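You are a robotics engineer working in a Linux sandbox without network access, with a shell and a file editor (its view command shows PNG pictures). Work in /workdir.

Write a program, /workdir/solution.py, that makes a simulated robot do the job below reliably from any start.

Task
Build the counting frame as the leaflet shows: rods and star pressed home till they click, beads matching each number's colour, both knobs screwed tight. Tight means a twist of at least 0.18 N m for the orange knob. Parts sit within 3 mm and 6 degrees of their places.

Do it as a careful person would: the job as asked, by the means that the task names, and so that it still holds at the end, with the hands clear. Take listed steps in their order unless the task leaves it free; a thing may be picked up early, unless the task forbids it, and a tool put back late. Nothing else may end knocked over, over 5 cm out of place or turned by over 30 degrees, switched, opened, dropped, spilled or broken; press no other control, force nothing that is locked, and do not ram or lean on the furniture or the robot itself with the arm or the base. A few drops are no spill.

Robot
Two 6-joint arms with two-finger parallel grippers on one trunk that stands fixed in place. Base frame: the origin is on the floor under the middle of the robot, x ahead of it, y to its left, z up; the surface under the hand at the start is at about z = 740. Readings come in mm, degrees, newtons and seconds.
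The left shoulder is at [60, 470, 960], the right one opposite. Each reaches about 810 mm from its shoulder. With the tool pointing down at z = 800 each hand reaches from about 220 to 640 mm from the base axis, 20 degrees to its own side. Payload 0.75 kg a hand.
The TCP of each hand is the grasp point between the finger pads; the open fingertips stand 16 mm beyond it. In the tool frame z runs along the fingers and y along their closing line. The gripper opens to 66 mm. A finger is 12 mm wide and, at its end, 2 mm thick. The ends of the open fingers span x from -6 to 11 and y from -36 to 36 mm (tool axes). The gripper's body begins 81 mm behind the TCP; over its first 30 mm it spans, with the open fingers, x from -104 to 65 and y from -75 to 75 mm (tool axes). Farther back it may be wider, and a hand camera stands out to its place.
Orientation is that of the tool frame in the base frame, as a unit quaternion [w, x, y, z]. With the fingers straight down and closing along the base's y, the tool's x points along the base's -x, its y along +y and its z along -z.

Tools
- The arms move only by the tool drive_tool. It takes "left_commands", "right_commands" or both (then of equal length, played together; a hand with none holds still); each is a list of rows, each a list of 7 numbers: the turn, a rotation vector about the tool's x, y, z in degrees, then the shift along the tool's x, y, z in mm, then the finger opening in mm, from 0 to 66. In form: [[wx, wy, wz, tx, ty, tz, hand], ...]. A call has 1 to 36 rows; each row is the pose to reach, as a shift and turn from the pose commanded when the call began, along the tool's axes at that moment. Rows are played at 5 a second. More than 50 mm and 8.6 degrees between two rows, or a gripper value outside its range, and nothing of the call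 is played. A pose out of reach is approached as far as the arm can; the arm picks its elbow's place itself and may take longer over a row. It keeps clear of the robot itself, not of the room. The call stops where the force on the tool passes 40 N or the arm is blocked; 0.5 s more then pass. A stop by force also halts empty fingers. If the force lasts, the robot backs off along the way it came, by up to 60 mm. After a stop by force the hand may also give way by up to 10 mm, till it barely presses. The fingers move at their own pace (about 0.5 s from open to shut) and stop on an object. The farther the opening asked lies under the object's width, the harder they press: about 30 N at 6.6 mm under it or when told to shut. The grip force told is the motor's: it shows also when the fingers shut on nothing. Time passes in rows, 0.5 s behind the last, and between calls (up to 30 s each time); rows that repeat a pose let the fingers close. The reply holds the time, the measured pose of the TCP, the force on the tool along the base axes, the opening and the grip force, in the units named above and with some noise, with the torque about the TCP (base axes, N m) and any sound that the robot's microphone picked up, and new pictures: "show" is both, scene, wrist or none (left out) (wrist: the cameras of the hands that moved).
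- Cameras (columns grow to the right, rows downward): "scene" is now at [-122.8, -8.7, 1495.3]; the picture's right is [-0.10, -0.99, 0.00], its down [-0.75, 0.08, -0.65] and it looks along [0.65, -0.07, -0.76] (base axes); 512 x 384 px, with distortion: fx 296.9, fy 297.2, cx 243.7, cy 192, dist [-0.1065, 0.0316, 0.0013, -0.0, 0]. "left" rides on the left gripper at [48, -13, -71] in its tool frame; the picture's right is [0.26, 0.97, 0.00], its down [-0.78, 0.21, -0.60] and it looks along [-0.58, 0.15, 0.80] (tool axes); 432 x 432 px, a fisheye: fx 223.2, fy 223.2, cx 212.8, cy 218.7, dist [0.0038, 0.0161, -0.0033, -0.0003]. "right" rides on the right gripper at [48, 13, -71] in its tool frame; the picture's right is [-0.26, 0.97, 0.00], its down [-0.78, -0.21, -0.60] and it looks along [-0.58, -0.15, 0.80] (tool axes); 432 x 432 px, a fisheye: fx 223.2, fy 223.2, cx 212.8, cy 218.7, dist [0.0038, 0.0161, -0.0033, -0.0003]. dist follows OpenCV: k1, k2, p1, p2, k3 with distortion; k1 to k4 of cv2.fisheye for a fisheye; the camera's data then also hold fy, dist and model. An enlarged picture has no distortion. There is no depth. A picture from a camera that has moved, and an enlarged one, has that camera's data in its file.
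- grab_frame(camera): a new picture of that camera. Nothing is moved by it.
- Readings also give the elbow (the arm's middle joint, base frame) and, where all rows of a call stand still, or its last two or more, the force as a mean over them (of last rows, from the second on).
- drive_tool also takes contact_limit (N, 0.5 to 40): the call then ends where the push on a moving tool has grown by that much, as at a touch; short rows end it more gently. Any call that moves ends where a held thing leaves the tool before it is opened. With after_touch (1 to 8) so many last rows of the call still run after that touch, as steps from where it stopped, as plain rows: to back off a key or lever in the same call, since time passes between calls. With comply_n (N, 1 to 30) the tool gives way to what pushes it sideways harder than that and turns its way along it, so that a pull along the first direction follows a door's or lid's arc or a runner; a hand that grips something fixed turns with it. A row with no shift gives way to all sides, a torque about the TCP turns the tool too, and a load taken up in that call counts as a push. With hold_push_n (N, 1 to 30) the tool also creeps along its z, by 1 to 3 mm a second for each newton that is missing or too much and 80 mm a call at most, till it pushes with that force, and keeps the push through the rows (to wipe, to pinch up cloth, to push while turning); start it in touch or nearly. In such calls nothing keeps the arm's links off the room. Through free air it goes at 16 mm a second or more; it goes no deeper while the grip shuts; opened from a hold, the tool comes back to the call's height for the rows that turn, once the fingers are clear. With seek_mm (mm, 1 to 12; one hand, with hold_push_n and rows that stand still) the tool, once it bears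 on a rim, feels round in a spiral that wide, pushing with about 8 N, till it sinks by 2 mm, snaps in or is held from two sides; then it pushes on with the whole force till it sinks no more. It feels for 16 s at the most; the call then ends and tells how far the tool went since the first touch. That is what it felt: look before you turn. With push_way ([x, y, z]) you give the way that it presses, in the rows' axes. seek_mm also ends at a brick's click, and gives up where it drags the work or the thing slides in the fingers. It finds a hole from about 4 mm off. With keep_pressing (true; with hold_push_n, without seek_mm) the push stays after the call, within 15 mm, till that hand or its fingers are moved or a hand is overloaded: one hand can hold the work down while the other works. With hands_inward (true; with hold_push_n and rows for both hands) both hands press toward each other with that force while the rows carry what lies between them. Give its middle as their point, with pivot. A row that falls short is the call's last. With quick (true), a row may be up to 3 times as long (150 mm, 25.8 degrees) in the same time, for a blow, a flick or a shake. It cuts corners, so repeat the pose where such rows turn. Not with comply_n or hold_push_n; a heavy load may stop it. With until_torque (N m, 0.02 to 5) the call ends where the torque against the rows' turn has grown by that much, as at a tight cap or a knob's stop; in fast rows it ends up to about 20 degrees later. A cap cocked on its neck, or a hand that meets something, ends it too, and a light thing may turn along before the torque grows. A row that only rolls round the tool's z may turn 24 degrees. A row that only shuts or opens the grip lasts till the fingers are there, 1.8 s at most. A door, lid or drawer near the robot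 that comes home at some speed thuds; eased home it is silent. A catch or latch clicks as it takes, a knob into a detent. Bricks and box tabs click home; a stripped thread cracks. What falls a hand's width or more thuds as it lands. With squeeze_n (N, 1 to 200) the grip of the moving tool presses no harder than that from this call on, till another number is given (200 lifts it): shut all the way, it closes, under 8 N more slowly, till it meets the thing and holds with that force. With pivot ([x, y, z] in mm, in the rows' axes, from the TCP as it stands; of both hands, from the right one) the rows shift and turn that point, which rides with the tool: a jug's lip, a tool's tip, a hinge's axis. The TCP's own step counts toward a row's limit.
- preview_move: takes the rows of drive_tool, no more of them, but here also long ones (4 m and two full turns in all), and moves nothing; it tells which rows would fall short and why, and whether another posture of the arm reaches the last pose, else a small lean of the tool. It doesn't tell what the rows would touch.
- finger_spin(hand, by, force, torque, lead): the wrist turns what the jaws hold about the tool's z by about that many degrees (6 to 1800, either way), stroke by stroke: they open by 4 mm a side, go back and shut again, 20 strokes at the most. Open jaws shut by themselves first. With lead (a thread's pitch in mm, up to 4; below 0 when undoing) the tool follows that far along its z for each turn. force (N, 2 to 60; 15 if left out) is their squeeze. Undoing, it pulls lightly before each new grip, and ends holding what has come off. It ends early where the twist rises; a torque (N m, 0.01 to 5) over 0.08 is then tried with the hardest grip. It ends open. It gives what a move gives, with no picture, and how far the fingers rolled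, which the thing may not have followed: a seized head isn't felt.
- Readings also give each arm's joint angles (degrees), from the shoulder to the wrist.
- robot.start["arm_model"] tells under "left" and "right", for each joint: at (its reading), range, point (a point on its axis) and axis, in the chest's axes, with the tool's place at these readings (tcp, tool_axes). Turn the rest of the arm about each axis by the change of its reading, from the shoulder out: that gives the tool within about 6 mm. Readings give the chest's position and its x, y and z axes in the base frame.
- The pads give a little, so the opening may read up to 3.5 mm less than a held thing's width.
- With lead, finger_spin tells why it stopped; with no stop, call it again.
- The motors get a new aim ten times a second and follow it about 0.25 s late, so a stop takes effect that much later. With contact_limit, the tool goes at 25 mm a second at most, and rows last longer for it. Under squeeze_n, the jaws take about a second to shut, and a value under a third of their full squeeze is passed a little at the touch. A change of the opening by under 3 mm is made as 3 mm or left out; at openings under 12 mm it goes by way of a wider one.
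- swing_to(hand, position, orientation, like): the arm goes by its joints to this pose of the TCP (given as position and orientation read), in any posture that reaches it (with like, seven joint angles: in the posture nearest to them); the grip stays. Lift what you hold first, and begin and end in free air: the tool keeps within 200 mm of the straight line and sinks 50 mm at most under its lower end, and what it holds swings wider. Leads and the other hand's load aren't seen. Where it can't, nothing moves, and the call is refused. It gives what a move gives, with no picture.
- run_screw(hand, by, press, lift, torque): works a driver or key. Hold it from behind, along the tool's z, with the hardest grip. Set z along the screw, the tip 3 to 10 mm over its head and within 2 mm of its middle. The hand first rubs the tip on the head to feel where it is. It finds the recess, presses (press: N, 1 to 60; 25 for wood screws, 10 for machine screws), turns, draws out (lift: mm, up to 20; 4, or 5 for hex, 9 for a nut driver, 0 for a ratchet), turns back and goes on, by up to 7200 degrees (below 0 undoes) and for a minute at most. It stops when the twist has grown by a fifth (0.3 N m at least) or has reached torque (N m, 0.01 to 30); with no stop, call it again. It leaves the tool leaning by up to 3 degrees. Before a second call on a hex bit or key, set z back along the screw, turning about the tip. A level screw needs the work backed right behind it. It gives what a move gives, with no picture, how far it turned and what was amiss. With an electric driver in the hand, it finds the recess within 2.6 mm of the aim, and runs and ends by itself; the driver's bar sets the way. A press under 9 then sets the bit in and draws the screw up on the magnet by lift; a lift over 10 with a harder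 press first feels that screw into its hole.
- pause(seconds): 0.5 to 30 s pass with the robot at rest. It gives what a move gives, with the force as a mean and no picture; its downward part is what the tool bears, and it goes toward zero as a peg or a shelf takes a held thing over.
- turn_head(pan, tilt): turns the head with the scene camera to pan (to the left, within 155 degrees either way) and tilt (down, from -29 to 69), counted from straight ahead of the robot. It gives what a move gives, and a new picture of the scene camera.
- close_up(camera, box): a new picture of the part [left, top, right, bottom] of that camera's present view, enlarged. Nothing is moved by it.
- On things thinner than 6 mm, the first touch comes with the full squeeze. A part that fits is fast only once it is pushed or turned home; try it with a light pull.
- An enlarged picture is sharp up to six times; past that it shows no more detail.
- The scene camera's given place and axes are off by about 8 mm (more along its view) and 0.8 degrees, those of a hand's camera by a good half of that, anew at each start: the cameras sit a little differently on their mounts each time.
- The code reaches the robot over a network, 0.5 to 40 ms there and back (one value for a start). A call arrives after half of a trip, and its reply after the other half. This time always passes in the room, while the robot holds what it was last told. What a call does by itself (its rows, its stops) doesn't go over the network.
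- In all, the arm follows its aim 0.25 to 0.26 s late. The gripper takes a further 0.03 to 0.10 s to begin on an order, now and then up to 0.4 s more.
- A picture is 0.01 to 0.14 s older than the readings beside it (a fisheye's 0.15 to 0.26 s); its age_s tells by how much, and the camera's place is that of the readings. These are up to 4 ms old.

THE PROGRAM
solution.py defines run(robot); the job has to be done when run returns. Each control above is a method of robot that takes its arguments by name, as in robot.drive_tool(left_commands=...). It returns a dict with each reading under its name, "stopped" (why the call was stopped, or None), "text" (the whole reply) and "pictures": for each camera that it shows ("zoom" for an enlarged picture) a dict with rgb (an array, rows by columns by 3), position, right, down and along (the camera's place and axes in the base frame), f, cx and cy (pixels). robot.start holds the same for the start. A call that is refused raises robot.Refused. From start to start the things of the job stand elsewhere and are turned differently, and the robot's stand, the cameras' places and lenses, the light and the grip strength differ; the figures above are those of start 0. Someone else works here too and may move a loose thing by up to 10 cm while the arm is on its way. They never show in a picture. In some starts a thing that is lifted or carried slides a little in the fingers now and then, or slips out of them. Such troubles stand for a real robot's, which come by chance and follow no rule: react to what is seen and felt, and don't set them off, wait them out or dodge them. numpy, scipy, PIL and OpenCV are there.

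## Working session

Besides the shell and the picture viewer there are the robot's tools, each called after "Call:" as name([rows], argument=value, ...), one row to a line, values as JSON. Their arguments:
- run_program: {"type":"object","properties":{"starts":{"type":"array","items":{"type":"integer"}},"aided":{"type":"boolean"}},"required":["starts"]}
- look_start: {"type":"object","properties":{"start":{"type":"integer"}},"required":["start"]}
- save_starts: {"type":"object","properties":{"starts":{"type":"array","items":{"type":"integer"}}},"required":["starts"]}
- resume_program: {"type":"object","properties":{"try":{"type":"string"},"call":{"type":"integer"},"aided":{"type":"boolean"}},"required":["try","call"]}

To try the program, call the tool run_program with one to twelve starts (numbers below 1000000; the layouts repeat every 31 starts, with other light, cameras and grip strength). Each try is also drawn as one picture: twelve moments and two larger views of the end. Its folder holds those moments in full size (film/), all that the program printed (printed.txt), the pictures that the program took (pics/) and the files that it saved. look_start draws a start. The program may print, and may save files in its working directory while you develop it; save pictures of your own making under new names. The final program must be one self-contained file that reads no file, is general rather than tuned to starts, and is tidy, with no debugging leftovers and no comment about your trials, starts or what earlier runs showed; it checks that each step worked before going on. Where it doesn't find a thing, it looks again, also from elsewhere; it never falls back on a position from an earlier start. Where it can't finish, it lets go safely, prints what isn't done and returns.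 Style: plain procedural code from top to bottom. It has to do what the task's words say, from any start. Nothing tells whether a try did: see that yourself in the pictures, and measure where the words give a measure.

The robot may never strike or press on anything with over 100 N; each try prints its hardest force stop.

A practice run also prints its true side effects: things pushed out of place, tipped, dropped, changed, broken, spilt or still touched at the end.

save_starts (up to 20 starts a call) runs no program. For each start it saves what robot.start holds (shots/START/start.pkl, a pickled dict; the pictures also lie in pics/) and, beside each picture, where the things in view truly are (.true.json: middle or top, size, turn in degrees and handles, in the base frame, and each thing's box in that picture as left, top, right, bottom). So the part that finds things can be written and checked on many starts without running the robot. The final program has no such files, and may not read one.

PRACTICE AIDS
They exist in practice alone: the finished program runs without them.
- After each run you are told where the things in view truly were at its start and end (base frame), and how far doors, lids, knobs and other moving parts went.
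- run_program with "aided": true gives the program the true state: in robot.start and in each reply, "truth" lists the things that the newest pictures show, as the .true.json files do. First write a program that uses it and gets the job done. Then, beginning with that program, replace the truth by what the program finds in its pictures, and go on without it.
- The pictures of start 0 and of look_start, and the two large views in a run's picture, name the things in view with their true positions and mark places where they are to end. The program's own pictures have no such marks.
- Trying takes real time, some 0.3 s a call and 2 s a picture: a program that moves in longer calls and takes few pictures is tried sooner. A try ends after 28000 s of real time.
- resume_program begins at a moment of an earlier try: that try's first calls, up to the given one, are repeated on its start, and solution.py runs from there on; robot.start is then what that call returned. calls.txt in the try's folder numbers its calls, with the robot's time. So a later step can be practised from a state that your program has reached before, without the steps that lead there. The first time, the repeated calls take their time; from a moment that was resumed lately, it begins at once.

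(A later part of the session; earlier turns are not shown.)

```bash
cd /workdir && cat src/g_survey.py src/h_hand.py src/h_search.py src/i_drag.py
```

```text
# ---------------------------------------------------------------- what lies on the table
# Obstacles are rows of balls: x, y, z and radius.

TILES = ((545, 0), (545, -340), (545, 340), (330, -230), (330, 230))
PLATFORM_EDGE, PLATFORM_TOP, LEAFLET_EDGE, TRAY_DEPTH = 180.0, 835.0, 715.0, 312.0


def balls(points, radius):
    points = np.reshape(points, (-1, 3))
    return np.c_[points, np.full(len(points), radius)]


def grid(*ticks):
    return np.array(list(itertools.product(*ticks)), float)


def balls_of(kind):
    if kind == 'rod':
        return balls(grid([0], [0], np.linspace(-59, 59, 21)), 4.0)
    if kind == 'rail':
        return balls(np.vstack([grid(np.linspace(-129, 129, 31), [-8, 8], [0]), UP * 9]), 6.2)
    half = HEIGHTS[kind] / 2 - 3
    return balls([ring(UP * height, RADII[kind] - 3, 14)[0] for height in (-half, 0, half)], 3.2)


BALLS = {kind: balls_of(kind) for kind in HEIGHTS}
BLOCK_BALLS = balls(grid(np.linspace(-138, 138, 24), np.linspace(-53, 53, 10), [-7]), 7.5)
POST_BALLS = np.vstack([balls(grid([0], [0], np.arange(5, 92, 7)), 9.5), balls(grid([0], [0], np.arange(95, 114, 6)), 4.5)])
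SHOULDER_BALLS = balls([ring([60, side, height], 75, 20)[0] for side in (470, -470) for height in range(850, 1000, 25)], 15.0)


def placed(pose, cloud):
    return np.c_[carry(pose, cloud[:, :3]), cloud[:, 3]]


def obstacles(job, without=None):
    """All that a hand has to keep clear of, but for one part or one post, given by its number."""
    clouds = [SHOULDER_BALLS, job.rims, job.holder, placed(job.base, BLOCK_BALLS)]
    clouds += [placed(job.base @ frame(post), POST_BALLS) for number, post in enumerate(POSTS) if number is not without]
    clouds += [placed(job.base @ part.pose, BALLS[part.kind]) for part in job.built if part is not without]
    clouds += [placed(part.pose, BALLS[part.kind]) for part in job.loose if part is not without]
    return np.vstack(clouds)


def tray_rims(job, views):
    """The rims of the white trays, from the near part of the table as seen from above."""
    cell = 4.0
    xs, ys = np.arange(230, 600, cell), np.arange(-620, 620, cell)
    places = grid(xs, ys, [job.table + 17]).reshape(len(xs), len(ys), 3)
    white = np.zeros(places.shape[:2], np.uint8)
    for view in views:
        colours = sample(view.image, project(view, places))
        white |= in_picture(view, project(view, places)) & (colours[..., 2] > 0.8 * colours[..., 0]) & (colours.min(-1) > 75)
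    rims = [np.zeros((0, 4))]
    for contour in cv2.findContours(cv2.morphologyEx(white, cv2.MORPH_OPEN, np.ones((3, 3))), cv2.RETR_EXTERNAL, cv2.CHAIN_APPROX_SIMPLE)[0]:
        corners = cv2.boxPoints(cv2.minAreaRect(contour))[:, ::-1] * cell + [xs[0], ys[0]]
        one, other = np.c_[corners[np.argsort(corners[:, 0])[:2]], np.full(2, job.table + 11)]
        if cv2.contourArea(contour) * cell ** 2 > 8000 and 150 < length(other - one) < 320:
            across = unit(other - one)
            back = np.cross(across, UP) * np.sign(across[1])
            corners = np.array([one, other, other, one]) + 7 * np.outer([1, -1, -1, 1], across) + np.outer([9, 9, TRAY_DEPTH, TRAY_DEPTH], back)
            rims += [balls(np.linspace(start, end, 32), 7.0) for start, end in zip(corners, np.roll(corners, 1, 0))]
    return np.vstack(rims)


def on_the_frame(job, view, part):
    """Whether what looks like a part is rather something of the frame itself."""
    x, y, _ = np.abs(carry(inverse(job.base), part.pose[:3, 3]))
    if part.kind == 'rail':
        return x < BASE_HALF[0] and y < 45
    columns = carry(job.base, np.vstack([POSTS, HOLES[[hole for hole in range(4) if hole not in job.empty_holes]]]))
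    feet, tops = project(view, columns), project(view, columns + UP * STUD_TOP)
    spot = project(view, part.pose[:3, 3])
    gap = distance_to_segments(spot, feet, tops) * length(part.pose[:3, 3] - view.pose[:3, 3]) / view.focal
    flat = np.abs(carry(inverse(job.base), on_level(view, spot, job.base[2, 3]))[0])
    return gap < 16 or (part.kind == 'rod' and bool(np.all(flat[:2] < BASE_HALF[:2])))


def loose_in_view(job, view, kind):
    return [part for part in parts_in_view(job, view, kind) if part.pose[0, 3] < LEAFLET_EDGE + 10 and not on_the_frame(job, view, part)]


def note_holder(job):
    """Takes the holder to lie under the row of standing rods, once all four are seen."""
    rods = np.array([part.pose[:3, 3] for part in job.loose if part.kind == 'rod' and part.pose[2, 2] > 0.9])
    if len(rods) == 4:
        way = np.linalg.svd(rods - rods.mean(0))[2][0]
        middle = np.append(rods.mean(0)[:2], job.table + HOLDER_TOP - 8)
        job.holder = balls(middle + grid(np.arange(-92, 93, 11.5), [-8, 8]) @ [way, np.cross(UP, way)], 8.5)


def survey(job):
    """Looks the whole table over with the head's camera and notes the loose parts and the trays."""
    views = [look(job, job.scene, grid([x - 175, x + 185], [y - 175, y + 175], [job.table, job.table + 60])) for x, y in TILES]
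    job.rims, job.loose = tray_rims(job, views), []
    for kind, count in {'rod': 4, 'rail': 1, 'knob': 2, 'star': 1, 'purple': 1, 'blue': 2, 'red': 3, 'green': 4}.items():
        count -= sum(part.kind == kind for part in [*job.built, job.left.load, job.right.load] if part)
        found, kept = [part for view in views if count for part in loose_in_view(job, view, kind)], []
        for part in sorted(found, key=lambda part: -part.support * min(part.count, 40)):
            if all(length(part.pose[:3, 3] - other.pose[:3, 3]) > 20 for other in kept):
                kept.append(part)
        job.loose += kept[:count]
    note_holder(job)
    log('survey', [(p.kind, *p.pose[:3, 3].round().astype(int).tolist(), round(p.pose[2, 2].item(), 1), round(float(p.support), 2)) for p in job.loose])


# ---------------------------------------------------------------- moving among things

FINGER_BOXES = np.array([[[-7, 0, 4], [9, 4, 16]], [[-11, 0, -20], [13, 9, 4]], [[-18, 0, -48], [18, 16, -20]], [[-26, 0, -81], [26, 25, -48]]], float)
BODY_BOXES = np.array([[[34, -26, -100], [63, 26, -58]], [[-45, -75, -112], [65, 75, -81]], [[-104, -30, -140], [-45, 30, -88]],
                       [[-55, -55, -260], [65, 55, -112]]], float)
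CORNERS = grid([0, 1], [0, 1], [0, 1])


def hand_boxes(opening, load=None):
    """The hand and what it holds, as the low and high corners of boxes in the tool's frame."""
    finger = FINGER_BOXES + [0, opening / 2, 0]
    boxes = [finger, np.sort(finger * [1, -1, 1], 1), BODY_BOXES]
    if load:
        cloud = placed(load.grip, BALLS[load.kind][::2])
        boxes.append(np.stack([cloud[:, :3] - cloud[:, 3:], cloud[:, :3] + cloud[:, 3:]], 1))
    return np.vstack(boxes)


def clearance(pose, boxes, cloud):
    """How far the hand at this pose stays from the obstacles and from the robot's platform."""
    local = carry(inverse(pose), cloud[:, :3])
    near = np.all((local > boxes[:, 0].min(0) - 40) & (local < boxes[:, 1].max(0) + 40), 1)
    outside = np.maximum(np.maximum(boxes[:, 0] - local[near, None], local[near, None] - boxes[:, 1]), 0)
    corners = carry(pose, boxes[:, None, 0] + CORNERS * (boxes[:, None, 1] - boxes[:, None, 0]))
    platform = np.maximum(corners[..., 0] - PLATFORM_EDGE, corners[..., 2] - PLATFORM_TOP).min()
    return min(np.min(length(outside) - cloud[near, 3:], initial=30.0), platform)


def lowest(pose, boxes):
    return carry(pose, boxes[:, None, 0] + CORNERS * (boxes[:, None, 1] - boxes[:, None, 0]))[..., 2].min()


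def raised(arm, pose, height):
    """The joints for this pose lifted to a height, and drawn in as far as the arm's reach asks."""
    inward = level(bearing(arm.shoulder - pose[:3, 3]))
    for back in range(0, 200, 15):
        joints = joints_for(arm, shifted(pose, UP * max(height - pose[2, 3], 0) + inward * back))
        if joints[2] > JOINT_RANGE[2, 0] or height <= pose[2, 3]:
            break
    return joints


def between(start, end, stride=3.5):
    count = int(np.max(np.abs(end - start) * [1, 1, 1, 0.6, 0.6, 0.5]) / stride) + 1
    return list(np.linspace(start, end, count + 1)[1:])


def travel(job, arm, goal, opening=None):
    """Goes to a pose in free air by the lowest way that is clear of everything."""
    if arm.adrift:
        swing(arm, arm.tool)
    cloud, boxes = obstacles(job), hand_boxes(arm.width if arm.load else max(arm.width, opening or 0), arm.load)

    def tightness(start, end):
        postures = between(start, end, 1.5)
        rooms = [min(clearance(pose, boxes, cloud), lowest(pose, boxes) - job.table - 8) for pose in true_tool(arm, np.array(postures))]
        return np.sum(np.maximum(18 - np.array(rooms), 0) ** 2) + 100 * max(-4 - min(map(room_of, postures)), 0)

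    ways = []
    for height in np.arange(min(arm.tool[2, 3], goal[2, 3]), job.table + 380, 25):
        stops = [arm.joints, raised(arm, arm.tool, height), raised(arm, goal, height), joints_for(arm, goal)]
        costs = [tightness(start, end) for start, end in zip(stops, stops[1:])]
        ways.append((sum(costs), height, stops))
        if costs[1] < 10:
            break
    stops = min(ways, key=lambda way: way[:2])[2]
    log('   way', [(int(c), int(h)) for c, h, _ in ways])
    follow(arm, [joints for start, end in zip(stops, stops[1:]) if np.abs(end - start).max() > 0.05 for joints in between(start, end)] or stops[-1:], opening)


def retire(job, arm):
    """Takes a hand out of the other's way and out of the head's view. A load is kept low and crosswise."""
    if arm.tool[1, 3] * arm.sign < 380 or arm.tool[0, 3] > 300:
        pose = frame([270, arm.sign * 430, TABLE + 210], tool_axes(90 * np.sign(-arm.joints[5]))) if arm.load else parked(arm)
        travel(job, arm, pose)
        swing(arm, pose)


def make_way(job, arm):
    retire(job, job.right if arm is job.left else job.left)


def nearest_arm(job, place):
    return min(job.left, job.right, key=lambda arm: length(place[:2] - arm.shoulder[:2]))


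def lift(arm, rise, speed=10.0):
    follow(arm, [raised(arm, arm.tool, arm.tool[2, 3] + height) for height in np.linspace(0, rise, int(rise / speed) + 2)[1:]])


def commanded(arm):
    return backward(arm, arm.command)


def press(arm, pose, point, force, rows=8):
    """Presses down with a point of the tool's frame, harder row by row, while the tool heads for the pose."""
    joints = joints_for(arm, pose)
    lead = np.degrees(jacobian(arm, joints, carry(pose, point))[2]) * -force / 1000 / STIFFNESS
    start, end = commanded(arm), rest_command(arm, joints) + lead + 0.5 * droop(arm, joints)[1] * np.eye(6)[1]
    return play(arm, [*np.linspace(start, end, rows + 1)[1:], end, end])


def come_down(arm, goal, point, correction, rise=10.0, speed=4.0):
    """Comes straight down to a pose, aiming beside it by a step about a point of the tool's frame. Gives the step that is missed."""
    tip = frame(point)
    aim = shifted(stepped(goal @ tip, correction) @ inverse(tip), 1.2 * level(bearing(goal[:3, 3] - arm.shoulder)) - 0.8 * UP)
    line(arm, shifted(aim, UP * rise), aim, speed=speed)
    return step_between(arm.tool @ tip, goal @ tip) * [1, 1, 1, 0, 0, 1]


def settle(arm, goal, point, tolerance, span=0.0, rise=10.0):
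    """Comes down to a pose till that is exact, and gives the correction for the joints' friction.
    The span is how far the held thing stands out from the point."""
    correction, short = np.zeros(6), 0
    for gain in (0.7, 0.5, 0.4, 0.4):
        miss = come_down(arm, goal, point, correction, rise, max(rise / 5, 4.0))
        log('   settle', miss)
        short += miss[2] < -7
        if short == 2 or miss[2] < -16:
            raise Mishap(f'the {arm.side} hand came down on something')
        correction, rise = correction + gain * np.clip(miss, -6, 6), 10.0
        if length(miss[:2]) + span * abs(np.radians(miss[5])) < tolerance and abs(miss[2]) < 2.0:
            break
    return correction


def set_grip(arm, opening):
    play(arm, [commanded(arm)] * 2, opening)


def let_go(arm, opening, rise=45.0):
    """Opens the fingers with the arm at ease, and lifts the hand off."""
    play(arm, [rest_command(arm, arm.joints)] * 2)
    set_grip(arm, opening)
    arm.load = None
    if rise:
        lift(arm, rise)


def pinches(arm, place, tilt):
    """Tool axes with a level closing line and this tilt, from all sides that the arm may come from."""
    swivels = range(-150, 151, 15) if tilt == 0 else range(-90, 91, 15)
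    return [tool_axes(bearing(place - arm.shoulder) + swivel, tilt) for swivel in swivels]


def ease(arm, poses):
    """A mark for how well the arm's joints manage these poses; it falls steeply near their limits."""
    joints = np.array([joints_for(arm, pose) for pose in poses])
    room = min(map(room_of, joints))
    return min(room, 12) / 4 + 3 * min(room - 2, 0) - np.abs(joints[:, 3]).max() / 50 - np.abs(joints[:, 5]).max() / 150


# ---------------------------------------------------------------- looking again

def hand_views(job, places):
    """Views of these places on the table from above, each by the nearer hand's camera."""
    for x, y in places:
        place = np.array([x, y, job.table])
        arm = nearest_arm(job, place)
        pose = None if arm.load else viewing_pose(arm, place, 340, 0, 5)
        if pose is not None:
            make_way(job, arm)
            travel(job, arm, pose, OPEN)
            yield look(job, arm, place + grid([-140, 140], [-140, 140], [0]))


def back_off(job):
    """Lifts the hands off whatever they were at. What they hold stays in them."""
    for arm in (job.left, job.right):
        if holding(arm):
            lift(arm, 40.0 * (arm.tool[2, 3] < job.table + 250))
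        elif arm.tool[2, 3] < job.table + 250:
            let_go(arm, min(max(arm.width + 10, 24.0), OPEN), 40.0)
        else:
            arm.load = None


def find_base(job):
    """Notes where the base stands now. Where the head doesn't see it, the hands look for it."""
    retire(job, job.left)
    retire(job, job.right)
    found = base_from_head(job)
    if found is None:
        x, y = job.base[:2, 3]
        for view in hand_views(job, [(x, y), (x + 60, y - 60), (x + 60, y + 60), (x - 40, y - 100), (x - 40, y + 100)]):
            base = base_in_view(job, view, job.base)
            if base:
                found = view, base
                break
        retire(job, job.left)
        retire(job, job.right)
    if found is None:
        raise Stuck('the base is not to be seen')
    add_placement(job, *found)


def search(job, kind):
    """Looks for a part that the head doesn't see, with the hands' cameras."""
    for view in hand_views(job, [(x, side * y) for side in (1, -1) for x, y in ((230, 110), (420, 60), (280, 330), (540, 260), (540, 460))]):
        found = loose_in_view(job, view, kind)
        if found:
            job.loose.append(best_of(found))
            return


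# ---------------------------------------------------------------- bringing the base within reach
# The base is too far off for upright work and too heavy to lift. Drawn by a post, it follows like a trailer.

TRAILER, WORKING_PLACE = 225.0, 285 - 10j
PULLS = np.array([[post, heading, distance] for post in (0, 1) for heading in range(0, 360, 15) for distance in (20, 45, 80, 130, 190)], float)


def spots(states, points):
    """Where points of the base's top lie for states of x, y and yaw, as complex numbers."""
    return (states[..., 0] + 1j * states[..., 1])[..., None] + np.exp(1j * np.radians(states[..., 2:])) * (points[..., 0] + 1j * points[..., 1])


def pulled(states, pulls, share=1.0):
    """The states after pulls of post, heading and distance."""
    post = (POSTS[:, 0] + 1j * POSTS[:, 1])[pulls[..., 0].astype(int)]
    yaw, heading = np.radians(states[..., 2]), np.radians(pulls[..., 1])
    skew = wrap(yaw + np.angle(post) - heading, 2 * np.pi)
    turned = yaw + 2 * np.arctan(np.tan(skew / 2) * np.exp(-share * pulls[..., 2] / TRAILER)) - skew
    middle = states[..., 0] + 1j * states[..., 1] + share * pulls[..., 2] * np.exp(1j * heading) + post * (np.exp(1j * yaw) - np.exp(1j * turned))
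    return np.stack([middle.real, middle.imag, np.degrees(turned)], -1)


def crowding(states, cloud):
    """How far the base, with a margin round it, reaches into things or beyond the free part of the table."""
    local = (cloud[:, 0] + 1j * cloud[:, 1] - spots(states, np.zeros((1, 2)))) * np.exp(-1j * np.radians(states[..., 2:]))
    depth = np.minimum(BASE_HALF[0] - np.abs(local.real), BASE_HALF[1] - np.abs(local.imag)) + cloud[:, 3] + 12
    corners = spots(states, grid([-1, 1], [-1, 1]) * BASE_HALF[:2]).real
    return np.maximum.reduce([depth.max(-1, initial=0), 215 - corners.min(-1), corners.max(-1) - LEAFLET_EDGE])


def astray(states):
    """How far the base's ends are from standing across the table at the working place."""
    ends = spots(states, POSTS * [1, 0, 0]) - WORKING_PLACE
    return np.minimum(*(np.abs(ends - way * 1j * POSTS[:, 0]).max(-1) for way in (1, -1)))


def free_arms(job):
    return [arm for arm in (job.left, job.right) if not arm.load]


def plan_pull(job):
    """The first of the few pulls that best bring the base to the working place."""
    cloud = np.vstack([job.rims[::2], *(placed(part.pose, BALLS[part.kind])[::5] for part in job.loose)])
    states, firsts, costs, best = job.placements[-1][None], np.zeros(1, int), np.zeros(1), []
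    cloud = cloud[(np.abs(cloud[:, 1]) < 420) & (cloud[:, 2] < job.table + BASE_HEIGHT + 10)]
    for depth in range(5):
        before, pull = np.divmod(np.arange(len(states) * len(PULLS)), len(PULLS))
        after = pulled(states[before], PULLS[pull])
        hitch = np.stack([spots(state, POSTS[PULLS[pull, 0].astype(int), None])[:, 0] for state in (states[before], after)])
        reach = np.min([np.abs(hitch - complex(*arm.shoulder[:2])).max(0) for arm in free_arms(job)], 0)
        swung = np.abs(after[:, 2] - states[before, 2])
        cost = costs[before] + 14 + 0.03 * PULLS[pull, 2] + 0.15 * np.maximum(reach - 620, 0) + 0.3 * swung * (swung > 25)
        order = np.argsort(np.where((reach < 715) & (swung < 36), cost + astray(after), np.inf))[:1500]
        order = order[(reach[order] < 715) & (swung[order] < 36)]
        start = crowding(states, cloud)[before[order]]
        for share in (0.33, 0.67, 1.0):
            cost[order] += 1.5 * np.maximum(crowding(pulled(states[before[order]], PULLS[pull[order]], share), cloud) - start * (1 - share), 0)
        order = order[np.argsort(cost[order] + astray(after[order]))]
        order = order[np.sort(np.unique(np.round(after[order] / [20, 20, 8]), axis=0, return_index=True)[1])][:120]
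        if not len(order):
            break
        states, firsts, costs = after[order], (pull[order] if depth == 0 else firsts[before[order]]), cost[order]
        best += zip(costs + 3 * np.maximum(astray(states) - 12, 0), firsts)
    if not best:
        raise Stuck('neither post of the base is within reach')
    return PULLS[min(best)[1]]


def plan_post_grip(job, pull):
    """The arm and the poses at which it takes the post and lets it go."""
    number, way = int(pull[0]), level(pull[1]) * pull[2]
    post, cloud, plans = carry(job.base, POSTS[number]), obstacles(job, number), []
    own, swung = placed(frame(post), POST_BALLS), pulled(job.placements[-1], pull)[2] - job.placements[-1][2]
    for arm, tilt, height in itertools.product(free_arms(job), (0, 15, 30, 45), (35, 50, 65, 82)):
        if length(post[:2] - arm.shoulder[:2]) > 760:
            continue
        for axes in pinches(arm, post, tilt):
            start = frame(post + UP * height, axes)
            end = frame(start[:3, 3] + way, turn(UP * swung) @ axes)
            mark = ease(arm, [start, end, shifted(start, UP * (160 - height)), shifted(end, UP * (160 - height))])
            mark += 3 * abs(axes[:, 1] @ unit(way)) - height / 25
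            if mark > max([plan[0] for plan in plans], default=-60):
                room = min(clearance(start, hand_boxes(40), cloud), clearance(start, hand_boxes(40)[8:], own))
                plans += [(mark + 1.5 * min(room - 6, 0), arm, start, end)] * bool(room > 0)
    if not plans:
        raise Stuck('no hand can take the base by a post')
    return max(plans, key=lambda plan: plan[0])[1:]


def pull_base(job, pull):
    """Makes one pull, unless the post is no longer where it was seen."""
    arm, start, end = plan_post_grip(job, pull)
    make_way(job, arm)
    rise = job.base[2, 3] + 160 - start[2, 3]
    travel(job, arm, shifted(start, UP * rise), 40.0)
    tip = job.base @ frame(POSTS[int(pull[0])] + UP * STUD_TOP)
    post = fitted([look(job, arm, carry(tip, [[0, 0, 0], [0, 0, -50]]), 20)], 'post', tip, [5, 5, 1, 1, 1, 0.1], (7, 4, 2.5, 1.5, 1))
    log('post', arm.side, 'support', post.support, 'shift', post.pose[:3, 3] - tip[:3, 3], 'joints', arm.joints)
    if post.support < 0.3:
        return
    shift = (post.pose[:3, 3] - tip[:3, 3]) * [1, 1, 0]
    settle(arm, shifted(start, shift), np.zeros(3), 2.5, rise=rise)
    set_grip(arm, SHUT)
    log('grip', arm.width, arm.reply[arm.side + '_grasp_force'])
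    if 12 < arm.width < 22:
        line(arm, shifted(end, shift), speed=10.0)
        log('pulled', step_between(shifted(end, shift), arm.tool), arm.width, arm.force)
    let_go(arm, 40.0, rise)


def bring_base(job):
    """Draws the base till it stands across the table at the working place, within both arms' reach."""
    mishaps = 0
    for _ in range(16):
        if astray(job.placements[-1]) < 24 or mishaps == 3:
            break
        pull = plan_pull(job)
        log('state', job.placements[-1], 'pull', pull, 'expect', pulled(job.placements[-1], pull))
        try:
            pull_base(job, pull)
        except Mishap as mishap:
            print(f'While drawing the base: {mishap}.')
            log('MISHAP', mishap)
            mishaps += 1
            back_off(job)
        find_base(job)
    if astray(job.placements[-1]) > 100:
        raise Stuck('the base could not be brought within reach')


def set_up_base(job):
    """Brings the base to the working place, and refines the calibration there."""
    bring_base(job)
    for arm in free_arms(job):
        sight_base(job, arm, ((300, 0, 15, 0), (300, 30, 20, 50), (300, -30, 20, -40)))
        swing(arm, parked(arm))
    log('calibration', calibrate(job), job.placements[-1], job.table)
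```

```bash
cd /workdir && cat src/j_pick.py src/k_place.py
```

```text
# ---------------------------------------------------------------- picking up

# The height on the part at which it is pinched, how far along the fingers that lies, and its width there.
PINCH = {'rod': (48.0, 3.0, 8.0), 'rail': (1.5, 10.0, 28.0), 'knob': (3.5, 10.0, 28.0), 'star': (1.5, 11.0, 44.0),
         **dict.fromkeys(COLOURS, (2.5, 10.0, 30.0))}
SPIN_STEP = {'rail': 180, 'star': 72}
TILTS = (0, 10, 20, 30, 40, 50, -40, -50)
FINGERTIP = np.array([1.0, 0.0, 16.0])
FLIP = frame(np.zeros(3), turn([0, 180, 0]))


def upright(part):
    return part.pose[2, 2] > 0.75


def hold_of(kind, spin, tilt, along=0.0, back=0.0):
    """The tool's pose in the frame of a part that it pinches."""
    height, depth, _ = PINCH[kind]
    axes = tool_axes(spin, tilt)
    return frame([along, 0, height] - (depth + back) * axes[:, 2], axes)


def holds_of(part, tilt):
    """The ways to pinch a part with this tilt of the tool against its axis, in groups that are alike
    for what follows, each with what it costs."""
    if part.kind == 'rail':
        return [([hold_of('rail', spin, tilt, along, back)], abs(along) / 20 + back / 2)
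                for spin in (0, 180) for along in (0, -50, 50) for back in (0, 4.5)]
    if part.kind == 'star':
        return [([shifted(hold_of('star', point + side, tilt), 4.0 * level(point))], 0) for point in range(0, 360, 72) for side in (90, -90)]
    if abs(part.pose[2, 2]) > 0.75:
        return [([hold_of(part.kind, spin, tilt) for spin in range(0, 360, 15)], 0)]
    return [([hold_of(part.kind, bearing(part.pose[2, :2]) + 180 * (tilt > 0), tilt, 0, 12 * (part.kind == 'rod'))], 0)]


def best_pose(job, arm, poses, opening, cloud, rise):
    """The best of these working poses by the room in the joints and round the hand, with its mark."""
    best, boxes = (-np.inf, None), hand_boxes(opening)
    for mark, pose in sorted([(ease(arm, [pose, shifted(pose, UP * rise)]), pose) for pose in poses if pose[2, 2] < -0.5], key=lambda pair: -pair[0]):
        if mark > best[0]:
            room = min(clearance(pose, boxes, cloud), clearance(shifted(pose, UP * 15), boxes, cloud), lowest(pose, boxes) - job.table + 4)
            best = max(best, (mark + 0.25 * min(room - 8, 0) + 2.5 * min(room - 2, 0), pose), key=lambda pair: pair[0])
    return best


def spun(target, kind):
    """The poses of a part that are as good as the target, given its symmetry."""
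    return [target @ frame(np.zeros(3), yaw=spin) for spin in range(0, 360, SPIN_STEP.get(kind, 15))]


def plan_pick(job, arm, part, target, tilts):
    """The best way to take a part such that it can be brought to the target too."""
    cloud, width, best = obstacles(job, part), PINCH[part.kind][2], Record(mark=-np.inf)
    turned = [] if upright(part) or part.kind in ('knob', 'rail') else [part.pose @ FLIP]
    for pose, tilt, gap in itertools.product([part.pose] + turned, tilts, (18.0, 9.0)):
        for group, cost in holds_of(Record(kind=part.kind, pose=pose), tilt):
            cost += min(abs(tilt), 50) / 25 + (18 - gap) / 6
            if 6 - cost > best.mark:
                mark, tool = best_pose(job, arm, [pose @ hold for hold in group], width + gap, cloud, 45)
                if mark + 3 - cost > best.mark:
                    mark += best_pose(job, arm, [goal @ group[0] for goal in spun(target, part.kind)], width + 8, cloud, 35)[0] - cost
                    if mark > best.mark:
                        best = Record(mark=mark, arm=arm, part=part, pose=pose, tool=tool, opening=width + gap)
    return best


def look_at_part(job, arm, part):
    """The part as the hand's camera finds it at or near its noted place, or None."""
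    kind, guesses, window = part.kind, [part.pose], ()
    points = {'rod': [[0, 0, 63], [0, 0, -10 if upright(part) else -63]], 'rail': [[-80, 0, 0], [80, 0, 0]]}.get(kind, [[0, 0, 0]])
    view = look(job, arm, carry(part.pose, points), RADII[kind] + 14)
    if kind in ('rod', 'rail'):
        guesses += [shifted(part.pose, 6 * level(angle)) for angle in range(0, 360, 60)]
    if kind == 'rail':
        spread = [6, 6, 4, 8, 8, 3]
    elif kind == 'rod' and upright(part):
        spread, window = [6, 6, 2.5, 0.7, 0.7, 0.1], (60.0, (-25, 70))
    elif abs(part.pose[2, 2]) > 0.75:
        spread = [6, 6, 2.5, 3, 3, 8 if kind == 'star' else 0.1]
    else:
        spread = [6, 6, 2.5, 6, 6, 12]
        guesses += [stepped(part.pose, np.array([0, 0, 0, 0, 0, angle])) for angle in ((-6, 6) if kind == 'rod' else (-40, -20, 20, 40, 180))]
    fits = [fitted([view], kind, guess, spread, (7, 4, 2.5, 1.5, 1, 1), *window) for guess in guesses]
    if window:
        middle = np.append(best_of(fits).pose[:2, 3], part.pose[2, 3])
        away = level(bearing(middle - view.pose[:3, 3]))
        fits += [fitted([view], kind, frame(middle + slide * away), spread, (2, 1.5, 1, 1), *window) for slide in np.linspace(-10, 10, 9)]
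    seen = best_of(fits)
    log('look', kind, 'support', seen.support, seen.count, 'step', step_between(part.pose, seen.pose))
    return seen if seen.support > 0.45 and seen.count > 25 else None


def holding(arm):
    return arm.load is not None and abs(arm.width + 1.5 - PINCH[arm.load.kind][2]) < (3.5 if arm.load.kind == 'rod' else 7)


def look_at_load(job, arm):
    """Measures how the part sits in the hand, where it may have slid or swung."""
    load, kind = arm.load, arm.load.kind
    points = [[0, 0, 63], [0, 0, -63]] if kind == 'rod' else [[-125, 0, 0], [75, 0, 0], [-75, 0, 0], [125, 0, 0]] if kind == 'rail' else [[0, 0, 0]]
    view = look(job, arm, carry(arm.tool @ load.grip, points), RADII[kind] + 12)
    view.pose, pinch = inverse(arm.tool) @ view.pose, frame(UP * PINCH[kind][1])
    spread, window = ([1, 1, 1.5, 1, 3, 1], (PINCH[kind][0], (-70, 28))) if kind == 'rod' else ([4, 1.5, 4, 1, 3, 3 if kind in SPIN_STEP else 1], ())
    fits = []
    for swing_angle, slide in itertools.product((0, 5, -5, 10, -10, 18, -18), (0, 6, -6)):
        guess = pinch @ frame(UP * slide, turn([0, swing_angle, 0])) @ inverse(pinch) @ load.grip
        fits.append((fitted([view], kind, guess, spread, (5, 3, 2, 1.5, 1, 1), *window), 0.005 * abs(swing_angle) + 0.01 * abs(slide)))
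        if fits[0][0].support > (0.85 if kind == 'rod' else 0.55):
            break
    seen = max(fits, key=lambda pair: pair[0].support - pair[1])[0]
    log('load', kind, 'support', seen.support, seen.count, len(fits), 'step', step_between(load.grip, seen.pose), 'grip', seen.pose[:3, 3])
    if not holding(arm) or seen.count < 15:
        raise Mishap(f'the {kind} is not seen in the hand')
    load.grip = seen.pose


def pick(job, plan):
    """Takes a part and lifts it. Tells whether it did: a part that lies otherwise than noted needs a new plan."""
    arm, kind = plan.arm, plan.part.kind
    log('PICK', kind, arm.side, plan.mark, plan.opening, joints_for(arm, plan.tool), 'tilt', np.degrees(np.arccos(min(-plan.tool[2, 2], 1))), plan.pose[:3, 3])
    make_way(job, arm)
    travel(job, arm, shifted(plan.tool, UP * 45), plan.opening)
    seen = look_at_part(job, arm, Record(kind=kind, pose=plan.pose))
    if seen is None:
        raise Mishap(f'the {kind} is not where it was')
    if length(step_between(plan.pose, seen.pose)[3:]) > 15:
        plan.part.pose = seen.pose
        return False
    pose = seen.pose @ inverse(plan.pose) @ plan.tool
    settle(arm, pose, UP * PINCH[kind][1], 0.7 if kind == 'knob' else 1.8, rise=35.0)
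    if kind == 'rod' and not upright(seen):
        line(arm, shifted(arm.tool, -3 * UP), speed=2.0)
    set_grip(arm, SHUT)
    grip = inverse(arm.tool) @ seen.pose
    arm.load = Record(kind=kind, grip=shifted(grip, [0, (inverse(pose) @ seen.pose - grip)[1, 3], 0]))
    log('grip', arm.width, step_between(pose, arm.tool), arm.reply[arm.side + '_grasp_force'])
    if not holding(arm):
        let_go(arm, plan.opening)
        raise Mishap(f'the fingers missed the {kind}')
    job.loose = [other for other in job.loose if other is not plan.part]
    lift(arm, 42.0)
    return True


def put_down(job, arm, place):
    """Sets the held part down at a pose on the table."""
    load = arm.load
    look_at_load(job, arm)
    pose = best_pose(job, arm, [goal @ inverse(load.grip) for goal in spun(place, load.kind)], arm.width + 10, obstacles(job), 35)[1]
    if pose is None:
        raise Mishap(f'the {load.kind} sits askew in the hand')
    travel(job, arm, shifted(pose, UP * 35))
    line(arm, shifted(pose, UP * 10), shifted(pose, -UP), speed=4.0)
    job.loose.append(Record(kind=load.kind, pose=frame((arm.tool @ load.grip)[:3, 3], (pose @ load.grip)[:3, :3]), support=1.0))
    let_go(arm, PINCH[load.kind][2] + 12)


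def resting_places(job, part, arm, standing):
    """Free places on the table from which this arm takes a part easily, upright or on its side."""
    cloud, places = obstacles(job, part), []
    for spot in grid(range(250, 520, 30), range(-330, 331, 30), [job.table]):
        heading = bearing(spot - arm.shoulder)
        place = frame(spot + UP * HEIGHTS[part.kind] / 2, yaw=heading) if standing else lying(spot + UP * RADII[part.kind], heading + 90)
        if 330 < length(spot[:2] - arm.shoulder[:2]) < 550:
            body = placed(place, BALLS[part.kind][::3])
            if np.min(length(body[:, None, :2] - cloud[:, :2]) - cloud[:, 3]) > 32:
                places.append(place)
    return places


def plan_relay(job, part, target):
    """A plan for laying a part elsewhere or another way up, such that it can then be brought to the target."""
    last, first = nearest_arm(job, target[:3, 3]), nearest_arm(job, part.pose[:3, 3])
    best, spot = Record(mark=-np.inf), None
    for standing in (False,) if part.kind == 'rod' else (True, False):
        places = resting_places(job, part, last if standing else first, standing)
        places.sort(key=lambda place: abs(length(place[:2, 3] - first.shoulder[:2]) - 480))
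        if standing:
            places = (place for place in places if best_pose(job, last, [place @ hold for hold in holds_of(Record(kind=part.kind, pose=place), 0)[0][0]],
                                                            PINCH[part.kind][2] + 18, obstacles(job, part), 45)[0] > 2)
        for place in itertools.islice(places, 5):
            plan = plan_pick(job, first, part, place, TILTS if standing else (90, 60, 120, 135))
            if plan.mark > best.mark:
                best, spot = plan, place
        if best.mark > -6:
            break
    return best, spot


def on_edge(pose):
    """The pose of a leaning rail once it is tipped up onto its edge."""
    facing = level(bearing(pose[:3, 2]))
    foot = carry(pose, [0, -RADII['rail'] * np.sign(pose[2, 1]), -6])
    return frame(foot + 6 * facing + RADII['rail'] * UP, np.c_[np.cross(UP, facing), UP, facing])


def lay_flat(job, rail):
    """Pinches a leaning rail by its upper edge, and lets it tip onto its underside in a free place."""
    arm, cloud, edge = nearest_arm(job, rail.pose[:3, 3]), obstacles(job, rail), on_edge(rail.pose)
    holds = [frame(edge[:3, 3] + along * edge[:3, 0] + 6 * UP, tool_axes(yaw_of(edge) + spin, tilt)) @ frame(-FINGERTIP)
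             for along in (0, -40, 40) for spin in (0, 180) for tilt in (0, 20)]
    hold = inverse(edge) @ best_pose(job, arm, holds, 58.0, cloud, 45)[1]
    make_way(job, arm)
    travel(job, arm, shifted(edge @ hold, UP * 45), 58.0)
    seen = look_at_part(job, arm, rail)
    if seen is None:
        raise Mishap('the rail is not where it was')
    settle(arm, on_edge(seen.pose) @ hold, FINGERTIP, 1.8, rise=35.0)
    set_grip(arm, SHUT)
    log('edge grip', arm.width)
    if arm.width > 7:
        job.loose, arm.load = [part for part in job.loose if part is not rail], Record(kind='rail', grip=inverse(hold))
        lift(arm, 42.0)
        places = sorted(resting_places(job, rail, arm, True), key=lambda place: length(place[:2, 3] - arm.tool[:2, 3]))
        tipped = [goal @ frame(9 * UP, turn([45, 0, 0])) @ hold for place in places[:6] for goal in spun(place, 'rail')]
        pose = best_pose(job, arm, tipped, 24.0, cloud, 35)[1]
        log('tipped', None if pose is None else joints_for(arm, pose))
        if pose is None:
            raise Stuck('there is no room to lay the rail flat')
        travel(job, arm, shifted(pose, UP * 35))
        line(arm, pose, speed=5.0)
    let_go(arm, 24.0, 0.0)
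    line(arm, arm.tool @ frame(-25 * UP), speed=5.0)
    lift(arm, 30.0)
    retire(job, arm)
    survey(job)


def fetch(job, kind, target):
    """Takes a part of this kind such that it can be brought to the target, by way of the table if need be. Gives the arm."""
    for _ in range(6):
        parts = [part for part in job.loose if part.kind == kind]
        if not parts:
            raise Mishap(f'no loose {kind} is to be seen')
        if kind == 'rail' and not upright(parts[0]):
            lay_flat(job, parts[0])
            continue
        plans = [plan_pick(job, arm, part, target, (0,) if kind == 'knob' else TILTS)
                 for part in parts for arm in (job.left, job.right) if length(part.pose[:2, 3] - arm.shoulder[:2]) < 780]
        plan = max(plans + [Record(mark=-np.inf)], key=lambda plan: plan.mark)
        relay, spot = plan_relay(job, min(parts, key=lambda part: part.pose[0, 3]), target) if plan.mark < -2 else (plan, None)
        log('plans', kind, plan.mark, relay.mark, None if spot is None else spot[:3, 3])
        if max(plan.mark, relay.mark) < -25:
            raise Stuck(f'no hand can take the {kind} as it lies')
        if plan.mark > relay.mark - 4:
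            if pick(job, plan):
                return plan.arm
        elif pick(job, relay):
            put_down(job, relay.arm, spot)
    raise Mishap(f'the {kind} could not be taken')


# ---------------------------------------------------------------- putting a held part onto the frame
# A seat is the pose that a part has on the finished frame, in the base's frame.

ROD_TOP, RAIL_TOP, STROKE = 108.0, 110.0, 155.0
# The height at which a part's lower end first meets what it goes on or into, how much lower it is tried,
# and how much lower it has to get to be on.
ENTRY = {'rod': (0.0, 10.0, 4.5), 'rail': (STUD_TOP, 8.0, 5.0), 'knob': (STUD_TOP, 2.0, 0.7), 'star': (RAIL_TOP + PEG_HEIGHT, 8.0, 3.5),
         **dict.fromkeys(COLOURS, (ROD_TOP, 12.0, 6.0))}


def first_touch(kind, seat):
    """The pose over its seat at which a part begins to go on."""
    return shifted(seat, UP * (ENTRY[kind][0] + HEIGHTS[kind] / 2 - seat[2, 3]))


def railed(job):
    return any(part.kind == 'rail' for part in job.built)


def frame_shape(job):
    """The digits and holes of the base with the studs and rods that stand free on it."""
    columns = [('post', post + UP * STUD_TOP, -7 if railed(job) else -50) for post in POSTS]
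    columns += [('rod', part.pose[:3, 3], 30) for part in job.built if part.kind == 'rod' and not railed(job)]

    def shape(eye):
        return base_shape(job.empty_holes)(eye) + [(points[points[:, 2] > least] + place, tangents[points[:, 2] > least], edge)
                                                    for kind, place, least in columns for points, tangents, edge in shape_of(kind)(eye - place)]
    return shape


def look_at_frame(job, arm, seat):
    """The base's pose as the hand's camera finds it round a seat, or None."""
    along = np.clip(seat[0, 3], -45, 45)
    view = look(job, arm, carry(job.base, np.vstack([grid([along - 50, along + 50], [-50, 22], [0]), seat[:3, 3]])), 8)
    for shift in [np.zeros(3)] + [distance * level(angle) for distance in (7, 14) for angle in range(0, 360, 45)]:
        base = fit([view], new_part(frame_shape(job), shifted(job.base, shift), [8, 8, 1, 0.2, 0.2, 4]), (5, 4, 3, 2, 1, 1))
        if base.count > max(45, 0.72 * len(gather_edges(view, base, 3.0)[0])):
            log('frame', base.support, base.count, len(gather_edges(view, base, 3.0)[0]), shift, step_between(job.base, base.pose))
            DEV.frame(view, base)
            if length(carry(base.pose, POSTS) - carry(job.base, POSTS)).max() > 3:
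                job.base = frame([*base.pose[:2, 3], job.base[2, 3]], yaw=yaw_of(base.pose))
            return base.pose
    return None


def approach(job, arm, kind, seat, pose, opening=None):
    """Goes to 35 mm over a pose and gives the base's pose as measured from there. Where the hand or
    the rail hides the digits, that is done from the side first."""
    behind = carry(inverse(job.base) @ pose, arm.mount[:3, 3])[1] - POSTS[0, 1]
    if arm.load and kind == 'rail':
        aside = 50.0 * (behind > 0)
    else:
        aside = -max(behind + 15, 0) * (kind == 'rail' or railed(job))
    for vantage in ([0, aside, 35], [0, min(aside, 0) - 40, 60], [-0.5 * seat[0, 3], min(aside, 0) - 60, 80]):
        place = shifted(pose, job.base[:3, :3] @ vantage)
        travel(job, arm, true_tool(arm, raised(arm, shifted(place, -UP), place[2, 3])), opening)
        base = look_at_frame(job, arm, seat)
        if base is not None:
            if length(np.subtract(vantage, UP * 35)) > 15:
                line(arm, shifted(pose, UP * 35))
            return base
    raise Mishap('the base is not where it was')


def hover(job, arm, seat):
    """Brings the held part over its seat and measures both. Gives the tool's pose at first touch."""
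    load = arm.load
    for _ in range(3):
        touches = spun(job.base @ first_touch(load.kind, seat), load.kind)
        mark, pose = best_pose(job, arm, [touch @ inverse(load.grip) for touch in touches], arm.width + 8, obstacles(job), 35)
        log('hover', mark, None if pose is None else joints_for(arm, pose))
        if mark < -30:
            break
        touch = inverse(job.base) @ pose @ load.grip
        base = approach(job, arm, load.kind, touch, pose)
        look_at_load(job, arm)
        exact = base @ touch @ inverse(load.grip)
        step = step_between(pose, exact)
        if length(step[:3]) < 15 and length(step[3:]) < 7:
            return exact
    raise Mishap(f'the {load.kind} sits askew in the hand')


def lower_end(load):
    return carry(load.grip, -UP * HEIGHTS[load.kind] / 2)


def sunk(arm, pose, point):
    """How far a point of the tool's frame lies under its place at this pose."""
    return (carry(pose, point) - carry(arm.tool, point))[2]


def roll(arm, angle, **options):
    """Turns the last joint alone to this angle. Tells whether that was stopped."""
    start = commanded(arm)
    end = np.append(start[:5], angle)
    stopped = play(arm, [*np.linspace(start, end, int(abs(angle - start[5]) / 23) + 2)[1:], end], **options)
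    if stopped:
        arm.command = forward(arm, np.append(start[:5], arm.joints[5]))
    return bool(stopped)


def mate(arm, pose, radius):
    """Lowers the held part past its first touch, and tries this far to each side till it goes on.
    Gives the tool's pose at first touch as corrected, or None."""
    kind, point = arm.load.kind, lower_end(arm.load)
    _, depth, enough = ENTRY[kind]
    correction = settle(arm, shifted(pose, UP * 5), point, 2.0 if kind in COLOURS else 0.9, POSTS[1, 0] * (kind == 'rail'), 25.0)
    for offset in [np.zeros(3)] * 2 + [radius * level(angle) for angle in np.linspace(0, 360, int(4 * radius), endpoint=False)]:
        miss = come_down(arm, shifted(pose, offset - UP * depth), point, correction, depth + 10)
        log('   mate', offset, miss, 'depth', depth + miss[2], arm.force, arm.width)
        if not holding(arm):
            raise Mishap(f'the {kind} slipped out')
        if sunk(arm, pose, point) > enough:
            return shifted(pose, (offset + correction[:3]) * [1, 1, 0])
        correction += 0.3 * np.clip(miss, -2, 2) * [1, 1, 0, 0, 0, 1]
    return None


def start_thread(arm, pose):
    """Sets the held knob on its stud and turns it with a light push. Tells whether it went onto the thread."""
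    point = lower_end(arm.load)
    _, depth, enough = ENTRY['knob']
    correction = settle(arm, shifted(pose, UP * 4), point, 0.8, rise=25.0)
    miss = come_down(arm, shifted(pose, -UP * depth), point, correction, depth + 10)
    log('   mate knob', miss, 'depth', depth + miss[2], arm.force, arm.width)
    press(arm, shifted(pose, -UP), point, 6, 2)
    log('   thread', carry(arm.tool, point) - carry(pose, point), arm.force)
    angle = commanded(arm)[5]
    roll(arm, STROKE, until_torque=0.12)
    log('   thread', carry(arm.tool, point) - carry(pose, point), arm.force, arm.width)
    if holding(arm) and sunk(arm, pose, point) < enough and not roll(arm, angle - 20, until_torque=0.12):
        return False
    let_go(arm, 40.0, 0.0)
    return True


def press_home(arm, pose, point, forces):
    """Presses with each of these forces till there is a click, or till the hand slips past its pose."""
    for force in forces:
        if arm.clicked or sunk(arm, pose, point) > 3 or press(arm, pose, point, force, 4):
            break
        log('   press', force, carry(pose, point) - carry(arm.tool, point), arm.force, arm.clicked)


def slide_on(job, arm, pose, seat):
    """Takes a part that has gone on down toward its seat and lets it go. Tells whether it went down."""
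    kind, point = arm.load.kind, lower_end(arm.load)
    depth = first_touch(kind, seat)[2, 3] - seat[2, 3]
    if kind in COLOURS:
        cloud, boxes = obstacles(job), hand_boxes(40.0)
        depth = max([deep for deep in range(20, 50, 5) if deep < depth - 2 and clearance(shifted(pose, -UP * deep), boxes, cloud) > 5], default=20)
    line(arm, shifted(pose, -UP * (depth + 3 * (kind == 'rail'))), speed=4.0)
    log('slid', depth, sunk(arm, pose, point), arm.force)
    if sunk(arm, pose, point) < (10 if kind in COLOURS else depth - 8):
        return False
    if kind in ('rod', 'star'):
        press_home(arm, shifted(pose, -UP * depth), point, (9, 15, 20))
    let_go(arm, min(PINCH[kind][2] + 12, OPEN), depth + 25.0 if kind in COLOURS else 45.0)
    return True


def put_on(job, arm, seat):
    """Puts the held part on its seat."""
    arm.clicked, kind = False, arm.load.kind
    if kind == 'knob':
        for offset in [np.zeros(3)] * 2 + [1.2 * level(angle) for angle in range(0, 360, 90)]:
            if start_thread(arm, shifted(hover(job, arm, seat), offset)):
                return
            lift(arm, 35.0, 6.0)
    else:
        for radius in (1.1, 1.1, 2.1, 3.0):
            pose = mate(arm, hover(job, arm, seat), radius)
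            if pose is not None and slide_on(job, arm, pose, seat):
                return
            lift(arm, 35.0, 6.0)
    raise Mishap(f'the {kind} does not go on')
```

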